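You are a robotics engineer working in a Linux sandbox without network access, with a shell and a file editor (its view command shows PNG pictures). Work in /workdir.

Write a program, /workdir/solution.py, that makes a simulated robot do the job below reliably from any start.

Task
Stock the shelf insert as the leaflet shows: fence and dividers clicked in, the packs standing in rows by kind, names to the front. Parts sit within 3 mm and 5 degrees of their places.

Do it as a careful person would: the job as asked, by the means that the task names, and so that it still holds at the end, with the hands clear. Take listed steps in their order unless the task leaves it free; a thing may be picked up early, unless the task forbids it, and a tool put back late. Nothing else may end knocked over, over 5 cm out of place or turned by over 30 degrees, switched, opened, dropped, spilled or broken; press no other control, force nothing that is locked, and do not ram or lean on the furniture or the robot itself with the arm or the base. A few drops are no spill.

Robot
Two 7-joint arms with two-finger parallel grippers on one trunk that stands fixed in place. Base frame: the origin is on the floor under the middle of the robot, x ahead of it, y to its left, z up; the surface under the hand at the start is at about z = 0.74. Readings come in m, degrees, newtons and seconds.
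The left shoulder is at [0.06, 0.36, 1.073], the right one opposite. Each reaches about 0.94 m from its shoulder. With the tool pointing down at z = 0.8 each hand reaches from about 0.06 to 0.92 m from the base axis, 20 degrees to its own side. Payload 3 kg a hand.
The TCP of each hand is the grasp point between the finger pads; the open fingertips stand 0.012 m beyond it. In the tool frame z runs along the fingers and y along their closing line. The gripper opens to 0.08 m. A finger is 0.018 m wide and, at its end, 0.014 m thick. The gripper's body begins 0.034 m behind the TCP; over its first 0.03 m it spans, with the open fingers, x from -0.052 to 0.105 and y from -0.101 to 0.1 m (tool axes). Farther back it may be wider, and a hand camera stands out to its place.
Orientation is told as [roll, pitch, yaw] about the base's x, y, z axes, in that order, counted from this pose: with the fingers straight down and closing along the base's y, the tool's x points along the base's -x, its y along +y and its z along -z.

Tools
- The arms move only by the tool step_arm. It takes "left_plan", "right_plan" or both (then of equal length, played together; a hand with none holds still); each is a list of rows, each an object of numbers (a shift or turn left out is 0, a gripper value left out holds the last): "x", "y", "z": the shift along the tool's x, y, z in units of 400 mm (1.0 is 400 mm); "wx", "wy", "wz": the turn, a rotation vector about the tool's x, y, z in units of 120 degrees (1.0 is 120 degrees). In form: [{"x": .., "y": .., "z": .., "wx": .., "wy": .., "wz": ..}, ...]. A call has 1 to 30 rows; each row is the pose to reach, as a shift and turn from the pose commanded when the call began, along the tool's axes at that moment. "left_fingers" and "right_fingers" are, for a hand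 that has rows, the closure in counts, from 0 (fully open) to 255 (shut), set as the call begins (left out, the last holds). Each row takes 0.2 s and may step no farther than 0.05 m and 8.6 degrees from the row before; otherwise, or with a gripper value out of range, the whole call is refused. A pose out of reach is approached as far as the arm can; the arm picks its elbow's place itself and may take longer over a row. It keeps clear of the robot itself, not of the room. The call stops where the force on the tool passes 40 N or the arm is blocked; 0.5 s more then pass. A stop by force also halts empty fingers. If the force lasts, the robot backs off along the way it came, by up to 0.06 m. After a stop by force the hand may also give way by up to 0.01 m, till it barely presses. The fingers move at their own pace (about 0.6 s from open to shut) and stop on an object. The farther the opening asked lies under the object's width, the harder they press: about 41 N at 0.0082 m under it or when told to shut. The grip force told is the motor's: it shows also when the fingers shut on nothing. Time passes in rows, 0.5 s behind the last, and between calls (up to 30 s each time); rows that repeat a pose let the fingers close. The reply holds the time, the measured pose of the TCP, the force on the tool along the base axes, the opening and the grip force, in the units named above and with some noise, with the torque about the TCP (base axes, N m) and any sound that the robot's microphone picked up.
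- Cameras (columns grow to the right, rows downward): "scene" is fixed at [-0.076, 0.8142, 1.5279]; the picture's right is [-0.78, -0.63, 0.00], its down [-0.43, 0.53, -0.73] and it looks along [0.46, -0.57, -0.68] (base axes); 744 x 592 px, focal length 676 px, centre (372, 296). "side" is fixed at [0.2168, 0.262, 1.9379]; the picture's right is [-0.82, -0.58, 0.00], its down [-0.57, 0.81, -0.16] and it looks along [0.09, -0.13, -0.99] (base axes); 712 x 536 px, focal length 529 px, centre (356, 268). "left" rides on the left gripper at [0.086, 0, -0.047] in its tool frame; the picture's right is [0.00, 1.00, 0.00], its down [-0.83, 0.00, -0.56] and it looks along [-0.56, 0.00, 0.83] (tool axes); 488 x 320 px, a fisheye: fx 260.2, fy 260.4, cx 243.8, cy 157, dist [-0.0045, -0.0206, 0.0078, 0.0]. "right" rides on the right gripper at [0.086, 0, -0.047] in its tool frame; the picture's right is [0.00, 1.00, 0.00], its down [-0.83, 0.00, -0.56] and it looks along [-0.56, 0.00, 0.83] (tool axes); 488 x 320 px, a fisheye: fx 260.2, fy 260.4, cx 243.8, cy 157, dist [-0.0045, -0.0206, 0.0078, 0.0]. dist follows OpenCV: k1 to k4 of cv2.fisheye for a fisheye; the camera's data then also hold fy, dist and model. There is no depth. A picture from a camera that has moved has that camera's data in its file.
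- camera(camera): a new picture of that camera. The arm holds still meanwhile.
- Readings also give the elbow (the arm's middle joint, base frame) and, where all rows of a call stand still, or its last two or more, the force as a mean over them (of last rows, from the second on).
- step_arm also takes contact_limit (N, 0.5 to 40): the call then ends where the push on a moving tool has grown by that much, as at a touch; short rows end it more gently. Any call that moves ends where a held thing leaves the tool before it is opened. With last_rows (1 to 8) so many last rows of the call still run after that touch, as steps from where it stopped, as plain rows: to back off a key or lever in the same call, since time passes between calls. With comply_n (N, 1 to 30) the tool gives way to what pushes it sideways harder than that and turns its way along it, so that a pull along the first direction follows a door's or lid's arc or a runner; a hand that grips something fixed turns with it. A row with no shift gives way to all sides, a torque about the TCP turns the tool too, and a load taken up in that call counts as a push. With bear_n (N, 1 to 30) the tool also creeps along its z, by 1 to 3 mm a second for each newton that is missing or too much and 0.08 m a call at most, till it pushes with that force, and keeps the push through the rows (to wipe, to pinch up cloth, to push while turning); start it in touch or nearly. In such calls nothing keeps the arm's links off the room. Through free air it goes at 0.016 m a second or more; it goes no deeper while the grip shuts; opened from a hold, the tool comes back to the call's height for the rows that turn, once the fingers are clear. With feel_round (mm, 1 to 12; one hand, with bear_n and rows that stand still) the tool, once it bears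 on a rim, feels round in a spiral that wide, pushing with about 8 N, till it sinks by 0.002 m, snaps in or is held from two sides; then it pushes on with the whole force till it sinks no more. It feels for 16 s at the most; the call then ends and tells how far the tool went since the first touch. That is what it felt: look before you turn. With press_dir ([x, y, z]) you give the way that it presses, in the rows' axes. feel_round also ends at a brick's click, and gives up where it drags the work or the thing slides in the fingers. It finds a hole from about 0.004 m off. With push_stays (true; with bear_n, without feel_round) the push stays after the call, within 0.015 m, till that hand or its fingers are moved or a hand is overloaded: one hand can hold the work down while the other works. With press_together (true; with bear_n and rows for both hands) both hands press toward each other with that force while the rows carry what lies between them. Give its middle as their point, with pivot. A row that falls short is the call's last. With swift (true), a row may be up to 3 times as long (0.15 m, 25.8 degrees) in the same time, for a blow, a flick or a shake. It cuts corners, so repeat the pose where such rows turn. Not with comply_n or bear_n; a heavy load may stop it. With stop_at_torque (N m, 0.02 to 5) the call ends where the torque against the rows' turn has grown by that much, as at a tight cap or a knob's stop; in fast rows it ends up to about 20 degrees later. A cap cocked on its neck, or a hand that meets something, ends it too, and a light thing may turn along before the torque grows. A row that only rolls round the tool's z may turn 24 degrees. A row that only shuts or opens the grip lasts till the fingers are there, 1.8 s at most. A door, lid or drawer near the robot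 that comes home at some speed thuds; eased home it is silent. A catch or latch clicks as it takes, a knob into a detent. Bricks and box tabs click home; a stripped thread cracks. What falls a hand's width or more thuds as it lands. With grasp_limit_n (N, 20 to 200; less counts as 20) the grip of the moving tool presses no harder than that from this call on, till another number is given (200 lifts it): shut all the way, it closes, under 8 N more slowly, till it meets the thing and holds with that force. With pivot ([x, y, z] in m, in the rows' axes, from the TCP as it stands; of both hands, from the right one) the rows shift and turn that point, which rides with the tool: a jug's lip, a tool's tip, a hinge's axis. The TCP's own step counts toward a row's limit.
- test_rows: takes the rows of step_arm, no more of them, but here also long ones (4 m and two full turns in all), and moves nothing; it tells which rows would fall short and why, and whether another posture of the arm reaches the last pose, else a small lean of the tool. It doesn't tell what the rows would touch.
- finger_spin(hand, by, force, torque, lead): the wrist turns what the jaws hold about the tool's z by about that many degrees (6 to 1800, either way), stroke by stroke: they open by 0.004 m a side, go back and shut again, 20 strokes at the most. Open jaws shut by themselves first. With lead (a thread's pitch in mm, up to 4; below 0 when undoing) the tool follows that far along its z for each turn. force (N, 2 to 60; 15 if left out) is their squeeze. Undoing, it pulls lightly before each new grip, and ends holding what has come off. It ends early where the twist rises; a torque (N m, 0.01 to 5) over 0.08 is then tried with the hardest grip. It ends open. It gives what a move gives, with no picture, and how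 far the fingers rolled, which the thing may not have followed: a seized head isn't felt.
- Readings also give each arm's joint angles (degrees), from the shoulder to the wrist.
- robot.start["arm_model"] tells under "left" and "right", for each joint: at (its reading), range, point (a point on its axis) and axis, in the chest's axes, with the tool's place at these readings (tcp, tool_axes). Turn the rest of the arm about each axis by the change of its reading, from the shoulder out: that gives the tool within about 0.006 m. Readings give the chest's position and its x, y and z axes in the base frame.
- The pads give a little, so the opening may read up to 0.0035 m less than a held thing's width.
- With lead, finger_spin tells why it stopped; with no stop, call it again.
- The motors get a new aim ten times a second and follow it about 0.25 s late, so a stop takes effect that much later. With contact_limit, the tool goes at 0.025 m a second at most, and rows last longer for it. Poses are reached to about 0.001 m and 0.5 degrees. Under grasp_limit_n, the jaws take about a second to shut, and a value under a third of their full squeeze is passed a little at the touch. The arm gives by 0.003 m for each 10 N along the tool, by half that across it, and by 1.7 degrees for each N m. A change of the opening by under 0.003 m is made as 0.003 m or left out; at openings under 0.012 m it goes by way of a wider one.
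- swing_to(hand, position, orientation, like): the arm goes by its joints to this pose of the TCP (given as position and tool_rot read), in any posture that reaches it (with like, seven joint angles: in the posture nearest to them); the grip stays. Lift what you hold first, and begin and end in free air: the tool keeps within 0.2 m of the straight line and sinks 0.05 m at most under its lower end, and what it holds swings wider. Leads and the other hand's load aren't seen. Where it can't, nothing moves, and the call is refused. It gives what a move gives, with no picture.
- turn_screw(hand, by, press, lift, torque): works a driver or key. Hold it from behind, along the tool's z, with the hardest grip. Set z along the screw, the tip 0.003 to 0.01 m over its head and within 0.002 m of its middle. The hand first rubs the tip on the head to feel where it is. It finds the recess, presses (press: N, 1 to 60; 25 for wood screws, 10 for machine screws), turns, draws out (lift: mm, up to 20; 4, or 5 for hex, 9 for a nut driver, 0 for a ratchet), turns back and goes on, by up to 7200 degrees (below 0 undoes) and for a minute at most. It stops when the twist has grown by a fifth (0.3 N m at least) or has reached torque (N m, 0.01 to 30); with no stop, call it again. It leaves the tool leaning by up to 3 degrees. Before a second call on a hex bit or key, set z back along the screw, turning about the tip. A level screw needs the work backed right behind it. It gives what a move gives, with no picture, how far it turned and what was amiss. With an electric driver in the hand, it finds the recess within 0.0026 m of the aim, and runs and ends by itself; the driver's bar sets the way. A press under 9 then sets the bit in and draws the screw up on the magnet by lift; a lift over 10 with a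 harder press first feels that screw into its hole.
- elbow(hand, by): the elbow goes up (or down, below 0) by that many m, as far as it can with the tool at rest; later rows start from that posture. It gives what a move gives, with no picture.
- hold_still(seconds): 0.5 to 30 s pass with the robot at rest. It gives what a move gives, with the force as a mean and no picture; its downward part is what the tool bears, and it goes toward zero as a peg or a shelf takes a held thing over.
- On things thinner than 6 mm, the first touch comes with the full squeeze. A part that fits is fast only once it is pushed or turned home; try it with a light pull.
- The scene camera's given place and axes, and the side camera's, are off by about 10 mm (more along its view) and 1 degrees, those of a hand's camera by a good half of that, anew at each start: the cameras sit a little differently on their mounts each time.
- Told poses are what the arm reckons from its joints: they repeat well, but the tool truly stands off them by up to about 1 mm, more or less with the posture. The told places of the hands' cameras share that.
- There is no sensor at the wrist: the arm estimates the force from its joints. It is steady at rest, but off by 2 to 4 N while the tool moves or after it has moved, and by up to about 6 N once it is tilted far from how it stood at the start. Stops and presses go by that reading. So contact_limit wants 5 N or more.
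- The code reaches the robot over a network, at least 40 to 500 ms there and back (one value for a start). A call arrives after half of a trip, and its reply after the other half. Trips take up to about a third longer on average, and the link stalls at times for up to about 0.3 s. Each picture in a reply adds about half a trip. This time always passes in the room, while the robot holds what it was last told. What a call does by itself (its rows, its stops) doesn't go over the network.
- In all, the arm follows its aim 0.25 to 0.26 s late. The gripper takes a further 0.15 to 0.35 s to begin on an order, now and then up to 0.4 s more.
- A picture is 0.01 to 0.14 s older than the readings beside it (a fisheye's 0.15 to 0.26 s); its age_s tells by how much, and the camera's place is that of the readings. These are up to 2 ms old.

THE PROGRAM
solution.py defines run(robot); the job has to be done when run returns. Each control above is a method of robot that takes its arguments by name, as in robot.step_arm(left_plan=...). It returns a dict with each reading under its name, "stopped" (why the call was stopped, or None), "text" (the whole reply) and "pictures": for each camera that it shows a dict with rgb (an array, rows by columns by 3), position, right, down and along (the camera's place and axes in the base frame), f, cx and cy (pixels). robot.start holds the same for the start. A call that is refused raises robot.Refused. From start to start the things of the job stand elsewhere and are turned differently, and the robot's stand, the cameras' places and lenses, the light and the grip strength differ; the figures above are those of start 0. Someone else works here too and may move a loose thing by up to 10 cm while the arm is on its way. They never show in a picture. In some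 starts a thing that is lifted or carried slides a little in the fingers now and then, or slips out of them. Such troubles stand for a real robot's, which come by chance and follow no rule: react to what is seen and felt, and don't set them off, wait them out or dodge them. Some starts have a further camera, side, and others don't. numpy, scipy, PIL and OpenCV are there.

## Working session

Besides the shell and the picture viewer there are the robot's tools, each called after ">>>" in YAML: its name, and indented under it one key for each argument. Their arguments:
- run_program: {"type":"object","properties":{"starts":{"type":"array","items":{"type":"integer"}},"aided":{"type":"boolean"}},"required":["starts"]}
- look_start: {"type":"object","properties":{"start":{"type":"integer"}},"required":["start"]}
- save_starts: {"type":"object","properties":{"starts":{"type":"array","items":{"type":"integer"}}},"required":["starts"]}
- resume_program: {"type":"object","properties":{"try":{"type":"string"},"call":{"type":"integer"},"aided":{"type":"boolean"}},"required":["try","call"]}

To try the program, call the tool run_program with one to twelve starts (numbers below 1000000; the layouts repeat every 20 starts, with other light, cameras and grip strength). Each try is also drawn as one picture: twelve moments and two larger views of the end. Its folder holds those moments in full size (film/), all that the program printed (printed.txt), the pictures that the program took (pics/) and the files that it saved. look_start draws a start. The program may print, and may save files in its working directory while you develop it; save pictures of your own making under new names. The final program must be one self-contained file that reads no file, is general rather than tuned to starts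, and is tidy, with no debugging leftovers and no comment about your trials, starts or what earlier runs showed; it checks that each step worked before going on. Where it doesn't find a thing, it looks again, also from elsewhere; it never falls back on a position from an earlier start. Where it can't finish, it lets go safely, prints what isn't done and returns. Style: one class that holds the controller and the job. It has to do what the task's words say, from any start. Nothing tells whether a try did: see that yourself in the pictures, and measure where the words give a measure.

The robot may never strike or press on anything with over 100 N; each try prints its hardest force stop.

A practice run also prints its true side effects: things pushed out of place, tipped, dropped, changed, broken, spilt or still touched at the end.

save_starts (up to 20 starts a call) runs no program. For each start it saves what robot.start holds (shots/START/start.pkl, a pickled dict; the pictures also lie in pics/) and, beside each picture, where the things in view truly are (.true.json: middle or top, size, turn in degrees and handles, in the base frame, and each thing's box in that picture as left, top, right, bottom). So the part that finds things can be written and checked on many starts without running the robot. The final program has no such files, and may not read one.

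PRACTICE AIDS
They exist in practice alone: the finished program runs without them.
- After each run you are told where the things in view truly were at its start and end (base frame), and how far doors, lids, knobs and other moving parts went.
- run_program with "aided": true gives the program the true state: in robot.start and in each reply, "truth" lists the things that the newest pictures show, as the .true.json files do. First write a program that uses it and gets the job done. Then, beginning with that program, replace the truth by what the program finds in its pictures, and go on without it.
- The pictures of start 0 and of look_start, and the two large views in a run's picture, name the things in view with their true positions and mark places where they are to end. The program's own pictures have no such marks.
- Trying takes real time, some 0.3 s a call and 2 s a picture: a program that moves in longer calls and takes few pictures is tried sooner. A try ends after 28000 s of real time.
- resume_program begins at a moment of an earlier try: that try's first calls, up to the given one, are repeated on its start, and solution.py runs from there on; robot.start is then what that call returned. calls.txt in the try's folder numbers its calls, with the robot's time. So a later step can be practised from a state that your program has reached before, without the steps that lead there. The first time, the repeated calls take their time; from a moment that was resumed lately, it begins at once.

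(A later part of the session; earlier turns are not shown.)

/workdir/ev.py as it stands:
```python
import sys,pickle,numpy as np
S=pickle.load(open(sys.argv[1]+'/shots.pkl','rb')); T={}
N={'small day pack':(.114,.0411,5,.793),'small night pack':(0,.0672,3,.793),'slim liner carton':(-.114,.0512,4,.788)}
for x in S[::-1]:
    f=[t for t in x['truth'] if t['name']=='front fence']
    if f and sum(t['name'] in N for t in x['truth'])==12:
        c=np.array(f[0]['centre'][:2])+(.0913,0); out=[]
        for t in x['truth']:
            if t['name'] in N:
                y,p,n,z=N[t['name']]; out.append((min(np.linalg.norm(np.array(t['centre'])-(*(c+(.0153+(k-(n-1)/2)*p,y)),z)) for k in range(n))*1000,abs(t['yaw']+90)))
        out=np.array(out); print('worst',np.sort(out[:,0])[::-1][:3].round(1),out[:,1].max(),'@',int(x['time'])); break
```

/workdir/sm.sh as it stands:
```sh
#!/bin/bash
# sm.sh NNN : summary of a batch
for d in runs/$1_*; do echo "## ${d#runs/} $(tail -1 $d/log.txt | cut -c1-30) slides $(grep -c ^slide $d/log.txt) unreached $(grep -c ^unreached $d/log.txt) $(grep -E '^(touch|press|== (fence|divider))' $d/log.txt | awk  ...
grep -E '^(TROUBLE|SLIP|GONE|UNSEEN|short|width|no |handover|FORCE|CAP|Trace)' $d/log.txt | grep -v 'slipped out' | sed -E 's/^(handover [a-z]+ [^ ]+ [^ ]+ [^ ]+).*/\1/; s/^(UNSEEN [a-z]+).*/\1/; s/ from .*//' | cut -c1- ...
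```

```bash
cd /workdir; ./sm.sh 022 200 | head -300
```

```text
## 022_start121 end 1400 185 102.1 slides 8 unreached 0  |f 1.5! |d 1.2! |d 14.5! worst [2.5 1.6 1.6] 1.0 @ 1394
## 022_start123 end 1347 167 99.11 slides 4 unreached 0  |f 1.5! |d 1.9! |d |d 16.8! worst [3.  1.9 1.3] 1.0 @ 1337
UNSEEN night;TROUBLE something is not where it was 404 pic 69
## 022_start126 end 1336 173 96.72 slides 8 unreached 1  |f 2.0! |d 1.4! |d 0.7! worst [2.  1.4 1.3] 2.0 @ 1330
## 022_start127 end 1300 168 98.49 slides 4 unreached 0  |f 2.1! |d 2.6! |d |d |d 1.5! worst [2.  1.7 1.2] 1.0 @ 1290
TROUBLE the divider has moved 391.1 pic 69;TROUBLE the divider has moved 424.9 pic 72;UNSEEN liner;TROUBLE something is not where it was 1062 pic 134
## 022_start129 end 1955 239 193.9 slides 10 unreached 0  |f 1.3! |d 7.1! |d 1.7! worst [2.8 2.2 1.7] 2.0 @ 1950
SLIP day [0.701 -0.267 0.893];no plan True 0;no plan False 4248;no plan True 0;no plan False 4248;handover right 11.45 0 0.079;short 0 [-0.0011 -0 -0.0242] (-0.9 0.5 0.2) (0.21 -0.14 -0.13);SLIP day [0.583 -0.272 0.8];no plan True 0;no plan False 4248;no plan True 0;no plan False 4248;handover right 12.73 0 0.079;width 0.0528;TROUBLE the fingers did not take the day 815.2 pic 121;no plan True 0;no plan False 4296;no plan True 0;no plan False 4296;handover right 13.01 0 0.079;short 0 [-0.0013 -0 -0.0245] (0 0.9 4.8) (0.04 -0.3 -0.03);short 0.0008 [-0.0009 0.0016 -0.0224] (-1.1 -0.7 2.1) (-0.02 -0.36 -0.11);short -0.0008 [-0.0003 -0.001 -0.0248] (-2.5 -0.3 1.9) (0.08 -0.35 -0.15);short 0.0016 [-0.0003 0.0017 -0.0231] (0.1 -1.5 3.5) (0.14 -0.31 -0.11);short -0.0016 [-0.0002 -0.0014 -0.025] (-0.4 1.2 2.2) (-0.02 -0.2 -0.06);short 0.0024 [0.0001 0.0041 -0.0125] (-0.5 -3.6 1) (0.1 -0.24 -0.28)
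## 022_start132 end 1942 233 136.8 slides 17 unreached 6  |f 1.8! |d |d |d |d 15.2! |d 1.1! worst [2.4 2.1 1.8] 1.0 @ 1932
UNSEEN divider;TROUBLE something is not where it was 283 pic 51;UNSEEN divider;TROUBLE something is not where it was 330.4 pic 57;UNSEEN divider;TROUBLE something is not where it was 375 pic 63;UNSEEN night;TROUBLE something is not where it was 1005 pic 134;SLIP night [0.361 0.323 0.916];SLIP night [0.453 -0.533 0.896];FORCE 1818 (advance stock slide move drive);FORCE 1868 (advance stock slide move drive);FORCE 1869 (advance stock slide move drive);FORCE 1894 (advance stock slide move drive);FORCE 1920 (advance stock slide move drive)
## 022_start134 end 1393 180 101 slides 8 unreached 0  |f 0.3! |d 0.1! |d 1.2! worst [1.6 1.4 1.3] 1.0 @ 1383
UNSEEN night;TROUBLE something is not where it was 917.9 pic 124
## 022_start135 end 1310 183 104.4 slides 9 unreached 0  |f 1.7! |d 1.0! |d 1.1! worst [2.  1.8 1.8] 2.0 @ 1305
UNSEEN liner;TROUBLE something is not where it was 958.9 pic 138
## 022_start136 end 1228 171 96.29 slides 4 unreached 9  |f 1.5! |d 1.2! |d 1.9! worst [2.  1.8 1.3] 1.0 @ 1210
UNSEEN night;TROUBLE something is not where it was 771.2 pic 116;no plan True 30
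## 022_start137 end 2524 302 468.2 slides 12 unreached 2  |f 1.3! |d 1.1! |d 7.6! worst [2.4 2.3 2.1] 3.0 @ 2514
SLIP night [0.584 -0.119 0.898];no plan True 0;no plan False 3024;no plan True 0;no plan False 3024;handover right 5.55 0 0.079;SLIP liner [0.432 -0.312 0.891];UNSEEN liner;TROUBLE something is not where it was 1205 pic 165;SLIP liner [0.574 0.393 0.898];no plan True 0;no plan False 4752;no plan True 0;no plan False 4752;handover left 5.93 0 0.068;no plan True 0;no plan False 3096;no plan True 0;no plan False 3096;handover left 4.85 0 0.068;SLIP liner [0.596 -0.339 0.894];no plan True 180;no plan False 22248;no plan True 180;no plan False 22248;TROUBLE there is no way to take the night 1949 pic 247;no plan True 180;no plan False 22224;no plan True 180;no plan False 22224;TROUBLE there is no way to take the night 1992 pic 249;no plan True 180;no plan False 22224;no plan True 180;no plan False 22224;TROUBLE there is no way to take the night 2040 pic 251;no plan True 180;no plan False 22224
## 022_start138 end 1499 193 126.1 slides 9 unreached 12  |f 1.5! |d 3.9! |d 2.1! worst [2.5 2.4 2.1] 2.0 @ 1486
no plan True 34;SLIP day [0.738 -0.233 0.892];no plan True 0;no plan False 1008;no plan True 0;no plan False 1008;handover right 12.23 0 0.079;short 0 [-0.0013 0.0002 -0.0256] (-2 0.5 1.5) (0.12 -0.29 0.05);short 0.0008 [0.0001 0.0007 -0.027] (0.9 0.8 0.9) (-0.03 -0.03 0.12);short -0.0008 [-0.0006 -0.0008 -0.0271] (-0.9 1 0.2) (0.15 -0.15 0.08);short 0.0016 [0.0003 0.0003 -0.0279] (-0.7 1.8 1.8) (0.06 -0.16 0.11);short -0.0016 [-0.0013 -0.0005 -0.0286] (-1.3 1.4 1) (0.08 -0.18 -0.04);short 0.0024 [0.0023 0.001 -0.0291] (-1.8 0.2 0.6) (0.08 -0.23 0.04);short -0.0024 [-0.0029 -0.0013 -0.0284] (-2.7 0.7 1.9) (-0.14 -0.38 0.11);width 0.0796;TROUBLE the fingers did not take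 the day 776.6 pic 118;no plan True 0;no plan False 1056;no plan True 0;no plan False 1056;handover right 6.64 0 0.079
## 022_start139 end 2087 239 175.9 slides 11 unreached 0  |f 2.1! |d |d |d 14.5! |d |d 1.4! worst [1.6 1.4 1.1] 1.0 @ 2081
SLIP divider [0.561 0.091 0.877];no plan True 0;no plan False 432;no plan True 0;no plan False 432;handover right 5.71 0 0.006;SLIP divider [0.766 0.206 0.879];SLIP day [0.63 -0.177 0.898];no plan True 0;no plan False 1488;no plan True 0;no plan False 1488;handover right 13.33 0 0.079;short 0 [-0.0009 0.0006 -0.0033] (-0.5 -1.2 -2) (0.16 -0.09 0.16)
```

```bash
cd /workdir; wc -l src/*; cat src/a_head.py src/b_geom.py
```

```text
  140 src/a_head.py
  182 src/b_geom.py
  404 src/c_see.py
  252 src/d_arm.py
  357 src/e_plan.py
  349 src/f_job.py
 1684 total
"""Stock the shelf insert: click in the fence and the dividers, then stand the packs in their lanes.

Every thing is described once, as coloured boxes with a print.  That description serves to find the
things in the hand cameras' pictures, to measure their poses and to keep the hands clear of them.
A pose is a 4 x 4 matrix.  A thing's x runs along its length, its front looks along -y, its z is up.
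"""
from itertools import islice, product
from types import SimpleNamespace

import cv2
import numpy as np
from scipy import ndimage
from scipy.spatial import ConvexHull, cKDTree
from scipy.spatial.transform import Rotation

TABLE_Z = 0.74
SIDES = {'left': 1, 'right': -1}
SHOULDER = np.array((0.06, 0.36, 1.073))
PARKED_JOINTS = (-20, -30, 0, 125, 0, 80, -20)
DOWN = np.diag((-1.0, 1.0, -1.0, 1.0))  # the tool with its fingers straight down
TIP = 0.012  # how far the fingertips stand beyond the TCP
CAMERA_AT, CAMERA_TILT = (0.086, 0, -0.047), 34.2
SAFE_Z = TABLE_Z + 0.105  # nothing that stands on the table or in the insert, but the leaflet, is as high

# Pictures for the first survey: the point looked at (y toward the hand's side), distance, tilt and yaw.
SURVEY = [((0.5, 0.55), 0.42, 25, 80), ((0.5, 0.33), 0.42, 25, 80), ((0.45, 0.45), 0.42, 15, 0),
          ((0.68, 0.3), 0.44, 28, 0), ((0.5, 0.5), 0.42, 15, -90), ((0.5, 0.25), 0.42, 15, -90),
          ((0.55, 0), 0.42, 15, -90), ((0.5, 0), 0.42, 20, 0)]
# Pictures of the insert that calibrate a hand's camera: distance, tilt and yaw.
ORBIT = [(0.3, 20, 45), (0.26, 45, 0), (0.3, 5, 0), (0.25, 34, -45), (0.26, 34, -90), (0.3, 10, -90), (0.28, 45, -135)]

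STEPS = ('fence', 'divider', 'day', 'night', 'liner')
BLADES, SOFT = ('fence', 'divider'), ('day', 'night')
COUNTS = {'fence': 1, 'liner': 4, 'night': 3, 'day': 5, 'divider': 2}

# Colours as lit from above.  'any' stands for what cannot be foretold.
COLOURS = {
    'table': (130, 99, 69), 'white': (210, 208, 202), 'teal': (86, 128, 132), 'slate': (64, 70, 80),
    'orange': (212, 132, 94), 'maroon': (102, 59, 64), 'lilac': (172, 157, 188), 'indigo': (80, 66, 116),
    'red': (138, 50, 42), 'any': (1, 255, 1),
}
ANY = len(COLOURS) - 1
FADED = 0.6  # how far the colour around a print passes for the print's own, as in glare or from afar

TONE_WEIGHTS = (1, 1, 0.4)
EDGE_SHARES = {'day': 0.42, 'night': 0.33}  # soft packs keep less closely to their model's edges

FLOOR, GROOVE = 0.014, 0.008  # heights of the insert's floor and grooves
BLADE, FOOT = 0.004, 0.006  # thicknesses of the blade and the foot of fence and dividers
HOVER = 0.05  # how far back from a grip the hand takes its last look
RELEASE = 0.006  # how much wider than a thing the fingers open to let it go
LEANS = (0, *range(-2, -13, -1), *range(3, 13, 3))  # degrees by which a pack may lean forward as it is set down
# In m and degrees: a pack is at its place; it is as close to it as the task asks; it needs no correction.
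NEARLY, ALLOWED, EXACTLY = (0.012, 12), (0.003, 5), (0.0015, 2.8)
PRESS, LOST_MOTION = 0.0048, 0.001  # to slide a pack: how far the fingers press into it, and go beyond its place
SLIDING_GAP = 0.03  # how far apart the fingers are then
NEIGHBOURHOOD = 0.15  # how far around a thing others may be in the hand's way
LYING = 97  # degrees by which a fence or divider has rolled when it lies on its side
HANDOVER_AT = (0.52, 0, 1.05)
ROUNDS = 110  # how many steps the job may take
# Shifts, along and across, that are tried in turn when a fence or divider does not go into its groove.
SEARCH = [(0, 0), (-0.0016, 0), (0.0016, 0), (-0.0032, 0), (0.0032, 0), (0, 0.0016), (0, -0.0016)]

# The lanes: offset along the insert's x and distance from pack to pack.
LANES = {'day': (-0.114, 0.0411), 'night': (0, 0.0672), 'liner': (0.114, 0.0512)}

# How freely a thing may move along x, y, z and about them.
FREE, LEVEL = np.ones(6), np.array((1, 1, 0, 0, 0, 1))

# The room that a finger, from its pad, and the rest of the hand take up: boxes in the tool's axes, in mm.
FINGER = [(-9, 9, 0, 14.5, 8, 12), (-9, 9, 0, 16.5, 3, 8), (-9, 9, 0, 18.5, -2, 3), (-9, 9, 0, 20, -6, -2),
          (-11, 11, 2, 26, -34, -6)]
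BODY = [(-52, 105, -101, 101, -110, -34), (-65, 65, -65, 65, -300, -110)]

# Boxes of each kind of thing: colour, (x from, to, y from, to, z from, to) and bevel, in mm.
SHAPES = {
    'insert': [('white', (-173, 173, -124.5, 124.5, 0, 8), 0), ('white', (-173, 173, -124.5, -101.5, 0, 14), 0),
               ('white', (-173, 173, 120.5, 124.5, 0, 42), 0), ('white', (-173, -169, -101.5, 124.5, 0, 30), 0),
               ('white', (169, 173, -101.5, 124.5, 0, 30), 0), ('white', (-169, -66.5, -82.5, 121, 0, 14), 0),
               ('white', (-48, 48, -82.5, 121, 0, 14), 0), ('white', (66.5, 169, -82.5, 121, 0, 14), 0)],
    'leaflet': [('white', (-210, 210, -77, 77, -133, 133), 0)],  # a wedge: its front leans back
    'fence': [('red', (-168, 168, -2, 2, -18, 18), 0), ('red', (-168, 168, -8, 8, -18, -12), 0)],
    'divider': [('slate', (-100.5, 100.5, -2, 2, -26, 26), 0), ('slate', (-100.5, 100.5, -8, 8, -26, -20), 0)],
    'day': [('white', (-45.5, 45.5, -17, 17, -39.5, 39.5), (4, 3, 2))],
    'night': [('orange', (-44, 44, -27.5, 27.5, -39.5, 39.5), (4, 3, 2))],
    'liner': [('lilac', (-47, 47, -22.5, 22.5, -34, 34), 0)],
    'finger': [('any', (-11, 11, -1, 16, -8, 13), 0), ('any', (-12, 12, 4, 28, -40, -6), 0)],
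    'hand': [('any', box, 0) for box in BODY],
}

# A face's outward normal and the two directions, right and up, in which its print is given.
FACES = {'top': ((0, 0, 1), (1, 0, 0), (0, 1, 0)), 'bottom': ((0, 0, -1), (1, 0, 0), (0, -1, 0)),
         'front': ((0, -1, 0), (1, 0, 0), (0, 0, 1)), 'back': ((0, 1, 0), (-1, 0, 0), (0, 0, 1)),
         'left': ((-1, 0, 0), (0, -1, 0), (0, 0, 1)), 'right': ((1, 0, 0), (0, 1, 0), (0, 0, 1))}

# Outlines of the letters, each of height 1: x0, y0, x1, y1, ...; a second outline is a hole.
LETTERS = {
    'D': [(0, 0, .32, 0, .45, .06, .5, .2, .5, .8, .45, .94, .32, 1, 0, 1), (.2, .18, .3, .18, .3, .82, .2, .82)],
    'A': [(0, 0, .2, 0, .22, .24, .33, .24, .35, 0, .55, 0, .45, 1, .1, 1)],
    'Y': [(.16, 0, .36, 0, .36, .38, .52, 1, .33, 1, .26, .7, .19, 1, 0, 1, .16, .38)],
    'N': [(0, 0, .5, 0, .5, 1, 0, 1)],
    'I': [(0, 0, .19, 0, .19, 1, 0, 1)],
    'G': [(.1, 0, .5, 0, .5, .88, .38, 1, .12, 1, 0, .85, 0, .12)],
    'H': [(0, 0, .19, 0, .19, .43, .31, .43, .31, 0, .5, 0, .5, 1, .31, 1, .31, .6, .19, .6, .19, 1, 0, 1)],
    'T': [(.13, 0, .32, 0, .32, .82, .45, .82, .45, 1, 0, 1, 0, .82, .13, .82)],
}

# Prints, in mm: face, colour and an outline, a rectangle (left, bottom, right, top) or a word with its rectangle.
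PRINTS = {
    'insert': [('top', 'teal', (-158.8, -122.5, -69.2, -104.5)), ('top', 'orange', (-44.8, -122.5, 44.8, -104.5)),
               ('top', 'indigo', (69.2, -122.5, 158.8, -104.5))],
    'day': [('top', 'teal', (-60, -20, -35, -20, -16.7, 20, -60, 20)), ('top', 'teal', (-9.8, -10, 23.3, 10.8), 'DAY'),
            ('front', 'teal', (-60, -45, -34, -45, -16, 45, -60, 45)), ('front', 'teal', (-11.3, 7.5, 27.6, 32), 'DAY')],
    'night': [('top', 'white', (-18.5, -1.8, 18.5, 14), 'NIGHT'), ('front', 'white', (-25, -2.4, 25.5, 19.5), 'NIGHT'),
              ('top', 'maroon', (-50, -35, 50, -35, 50, -8, 39, -11, 30, -12, 20, -10.5, 8, -7, 0, -6.2, -8, -7,
                                 -20, -10.5, -30, -12, -39, -11, -50, -8)),
              ('front', 'maroon', (-50, -45, 50, -45, 50, -12, 39, -14.5, 30, -16, 20, -14.3, 8, -10, 0, -8.7, -8, -10,
                                   -20, -14.3, -30, -16, -39, -14.5, -50, -12)),
              ('left', 'maroon', (-35, -45, 35, -12)), ('right', 'maroon', (-35, -45, 35, -12))],
    'liner': [('top', 'indigo', (-50, -9, 50, 9)), ('front', 'indigo', (-50, -40, 50, -6.8)),
              ('left', 'indigo', (-30, -40, 30, -6.8)), ('right', 'indigo', (-30, -40, 30, -6.8))],
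}


class Stocker:
    """The controller of the two arms and the job."""

    def __init__(self, robot):
        self.robot, self.reading, self.heard = robot, robot.start, ''
        self.random = np.random.default_rng(0)
        self.palette = np.float32(list(COLOURS.values()))
        self.models = {kind: self.build_model(boxes, PRINTS.get(kind, ()), kind == 'leaflet')
                       for kind, boxes in SHAPES.items()}
        self.finger_skin = np.vstack([self.skin(box, 4) for box in FINGER])
        self.body_skin = np.vstack([self.skin(box, spacing) for box, spacing in zip(BODY, (9, 16))])
        self.mount, self.footing, self.balance = dict.fromkeys(SIDES, np.eye(4)), dict.fromkeys(SIDES, np.eye(4)), {}
        self.table, self.things, self.last_seen = None, [], np.array((0.5, 0, TABLE_Z))
        self.held, self.parked, self.setbacks = None, set(), 0
        self.searched, self.anchored, self.inspected = True, True, False

    # ------------------------------------------------------------------ geometry

    @staticmethod
    def pose(at=(0, 0, 0), turn=(0, 0, 0)):
        """The pose at a point, turned by so many degrees about x, then y, then z."""
        out = np.eye(4)
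        out[:3, :3] = Rotation.from_euler('xyz', turn, degrees=True).as_matrix()
        out[:3, 3] = at
        return out

    @staticmethod
    def nudged(pose, step):
        """The pose shifted by step[:3] and turned about its origin by the rotation vector step[3:]."""
        out = pose.copy()
        out[:3, :3] = cv2.Rodrigues(np.array(step[3:], float))[0] @ pose[:3, :3]
        out[:3, 3] += step[:3]
        return out

    def raised(self, pose, by):
        return self.nudged(pose, (0, 0, by, 0, 0, 0))

    @staticmethod
    def between(start, end):
        """The step that nudges one pose into another."""
        return np.r_[end[:3, 3] - start[:3, 3], Rotation.from_matrix(end[:3, :3] @ start[:3, :3].T).as_rotvec()]

    @staticmethod
    def apply(pose, points):
        return points @ pose[:3, :3].T + pose[:3, 3]

    @staticmethod
    def unit(vectors):
        return vectors / (np.linalg.norm(vectors, axis=-1, keepdims=True) + 1e-12)

    @staticmethod
    def outlines(numbers, word=None):
        """The outlines of one entry of PRINTS, each with whether it is a hole."""
        points = np.reshape(numbers, (-1, 2)) / 1000
        if len(points) > 2:
            return [(points, False)]
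        low, high = points
        if word is None:
            return [(np.array([low, (high[0], low[1]), high, (low[0], high[1])]), False)]
        out, width = [], 0
        for letter in word:
            shapes = [np.reshape(shape, (-1, 2)) + (width, 0) for shape in LETTERS[letter]]
            out += [(shape, index > 0) for index, shape in enumerate(shapes)]
            width = shapes[0][:, 0].max() + (0.01 if letter == 'A' else 0.07)
        return [(low + shape / (width - 0.07, 1) * (high - low), hole) for shape, hole in out]

    def build_model(self, boxes, prints, wedge):
        """Planes, print maps, edge points and coloured surface points of a thing."""
        names = list(COLOURS)
        model = SimpleNamespace(parts=[], prints={}, base=names.index(boxes[0][0]))
        segments, corners = [], []
        for colour, box, bevel in boxes:
            points = np.array(list(product(*np.reshape(box, (3, 2))))) / 1000
            inward = -np.sign(points - points.mean(0)) * bevel / 1000
            points = np.unique(np.vstack([points + inward * (1 - axis) for axis in np.eye(3)]), axis=0)
            points = points[(points[:, 1] > 0) | (points[:, 2] < 0)] if wedge else points
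            hull = ConvexHull(points)
            model.parts.append((np.unique(hull.equations.round(7) + 0.0, axis=0), names.index(colour)))
            corners.append(points)
            for one, others in enumerate(hull.neighbors):
                segments += [points[np.intersect1d(hull.simplices[one], hull.simplices[other])] for other in others
                             if other > one and not np.allclose(hull.equations[one], hull.equations[other])]
        model.corners = np.vstack(corners)
        model.low, model.high = model.corners.min(0), model.corners.max(0)
        model.radius = np.linalg.norm(model.corners, axis=1).max()
        hull = ConvexHull(model.corners)
        sides, side = np.unique(hull.equations[:, :3].round(5) + 0.0, axis=0, return_inverse=True)
        spans = np.diff(model.corners[hull.simplices], axis=1)
        areas = np.bincount(side.ravel(), np.linalg.norm(np.cross(spans[:, 0], spans[:, 1]), axis=1))
        model.soles = self.unit(sides[areas > 0.22 * areas.max()])  # outward normals of the sides that it can rest on
        spacing = max(0.003, model.radius / 30)

        def along(pairs):
            spans = [(a, b, int(np.linalg.norm(b - a) / spacing + 0.6)) for a, b in pairs]
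            return np.array([np.r_[a + (b - a) * (i + 0.5) / n, self.unit(b - a)] for a, b, n in spans for i in range(n)])

        edges = [along(segments)]
        for face, colour, *outline in prints:
            normal, right, up = np.array(FACES[face], float)
            sheet = model.prints.setdefault(face, np.full((720, 720), 255, np.uint8))
            for shape, hole in self.outlines(*outline):
                cv2.fillPoly(sheet, [np.int32((shape * 2000 + 360) * 16)], 255 if hole else names.index(colour), shift=4)
                ring = shape @ (right, up) + normal
                rim = along(zip(ring, np.roll(ring, 1, 0)))
                depth, facing, _ = self.hit(model, rim[:, :3], np.tile(-normal, (len(rim), 1)))
                rim[:, :3] -= normal * np.minimum(depth, 2)[:, None]
                edges.append(rim[facing @ normal > 0.9])
        model.edges = np.vstack(edges)

        surface = []
        cell = max(0.004, np.sqrt(np.prod(np.sort(model.high - model.low)[1:]) / 400))
        for normal, right, up in np.array(list(FACES.values()), float):
            ticks = []
            for axis in right, up:
                first, last = sorted((model.low @ axis, model.high @ axis))
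                count = int((last - first) / cell) | 1
                ticks.append(first + (last - first) * (np.arange(count) + 0.5) / count)
            origins = np.array(list(product(*ticks))) @ (right, up) + normal
            depth, facing, colour = self.hit(model, origins, np.tile(-normal, (len(origins), 1)))
            met = np.isfinite(depth)
            surface.append(np.c_[origins[met] - normal * depth[met, None], facing[met], colour[met]])
        surface = self.random.permutation(np.vstack(surface))
        model.points, model.normals, model.tints = surface[:, :3], surface[:, 3:6], surface[:, 6].astype(int)
        return model

    @staticmethod
    def hit(model, origin, rays):
        """Where rays, given in a model's own axes, meet it: distance, surface normal and colour."""
        depth, normal, colour = np.full(len(rays), np.inf), np.zeros((len(rays), 3)), np.zeros(len(rays), int)
        for planes, tint in model.parts:
            slope = rays @ planes[:, :3].T + 1e-12
            reach = -(origin @ planes[:, :3].T + planes[:, 3]) / slope
            entries = np.where(slope < 0, reach, -np.inf)
            enter = entries.max(1)
            nearer = (enter < np.where(slope > 0, reach, np.inf).min(1)) & (enter > 0) & (enter < depth)
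            depth[nearer], normal[nearer], colour[nearer] = enter[nearer], planes[entries[nearer].argmax(1), :3], tint
        for face, sheet in model.prints.items():
            outward, right, up = FACES[face]
            on = np.flatnonzero(normal @ outward > 0.7)
            spots = np.broadcast_to(origin, rays.shape)[on] + rays[on] * depth[on, None]
            ink = sheet[np.int32(spots @ up * 2000 + 360.5), np.int32(spots @ right * 2000 + 360.5)]
            colour[on[ink < 255]] = ink[ink < 255]
        return depth, normal, colour

    def trace(self, eye, rays, things):
        """What rays from a point meet first: distance, index of the thing (-1: the table), upward facing and colour."""
        depth = (eye[2] - TABLE_Z) / np.maximum(-rays[:, 2], 1e-3)
        which, upward, colour = np.full(len(rays), -1), np.ones(len(rays)), np.zeros(len(rays), int)
        for index, thing in enumerate(things):
            offset, axes = thing.pose[:3, 3] - eye, thing.pose[:3, :3]
            gap = offset @ offset - thing.model.radius ** 2
            near = np.flatnonzero(rays @ offset > (np.sqrt(gap) if gap > 0 else -np.inf))
            if len(near):
                distance, normal, tint = self.hit(thing.model, -offset @ axes, rays[near] @ axes)
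                first = distance < depth[near]
                near = near[first]
                depth[near], which[near], colour[near] = distance[first], index, tint[first]
                upward[near] = normal[first] @ axes[2]
        return depth, which, upward, colour

    def clearance(self, points, things):
        """How far each point stays from the table and from the things."""
        gap = points[:, 2] - TABLE_Z
        for thing in things:
            local = (points - thing.pose[:3, 3]) @ thing.pose[:3, :3]
            near = np.flatnonzero(((local > thing.model.low - 0.04) & (local < thing.model.high + 0.04)).all(1))
            for planes, _ in thing.model.parts:
                gap[near] = np.minimum(gap[near], (local[near] @ planes[:, :3].T + planes[:, 3]).max(1))
        return gap

    # ------------------------------------------------------------------ cameras

    def camera(self, view):
        """The pose from which a view was taken, with the measured errors of the arm and of the camera's mount."""
        return self.footing[view.hand] @ view.told @ self.mount[view.hand]

    @staticmethod
    def project(lens, points):
        """Pixels of points given in the axes of a fisheye camera."""
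        radius = np.hypot(points[..., 0], points[..., 1]) + 1e-9
        angle = np.minimum(np.arctan2(radius, points[..., 2]), 1.4)
        k, square = lens['dist'], angle * angle
        scale = angle * (1 + square * (k[0] + square * (k[1] + square * (k[2] + square * k[3])))) / radius
        return np.stack([points[..., 0] * scale * lens['f'] + lens['cx'],
                         points[..., 1] * scale * lens['fy'] + lens['cy']], -1)

    def pixels(self, view, points):
        return self.project(view.lens, self.apply(np.linalg.inv(self.camera(view)), points))

    def rays(self, view, pixels):
        """Directions, in the base frame, in which pixels look."""
        lens, k = view.lens, view.lens['dist']
        flat = (pixels - (lens['cx'], lens['cy'])) / (lens['f'], lens['fy'])
        angle = radius = np.linalg.norm(flat, axis=1)
        for _ in range(4):
            angle = radius / np.polyval([*k[::-1], 1], angle * angle)
        return np.c_[self.unit(flat) * np.sin(angle)[:, None], np.cos(angle)] @ self.camera(view)[:3, :3].T
```

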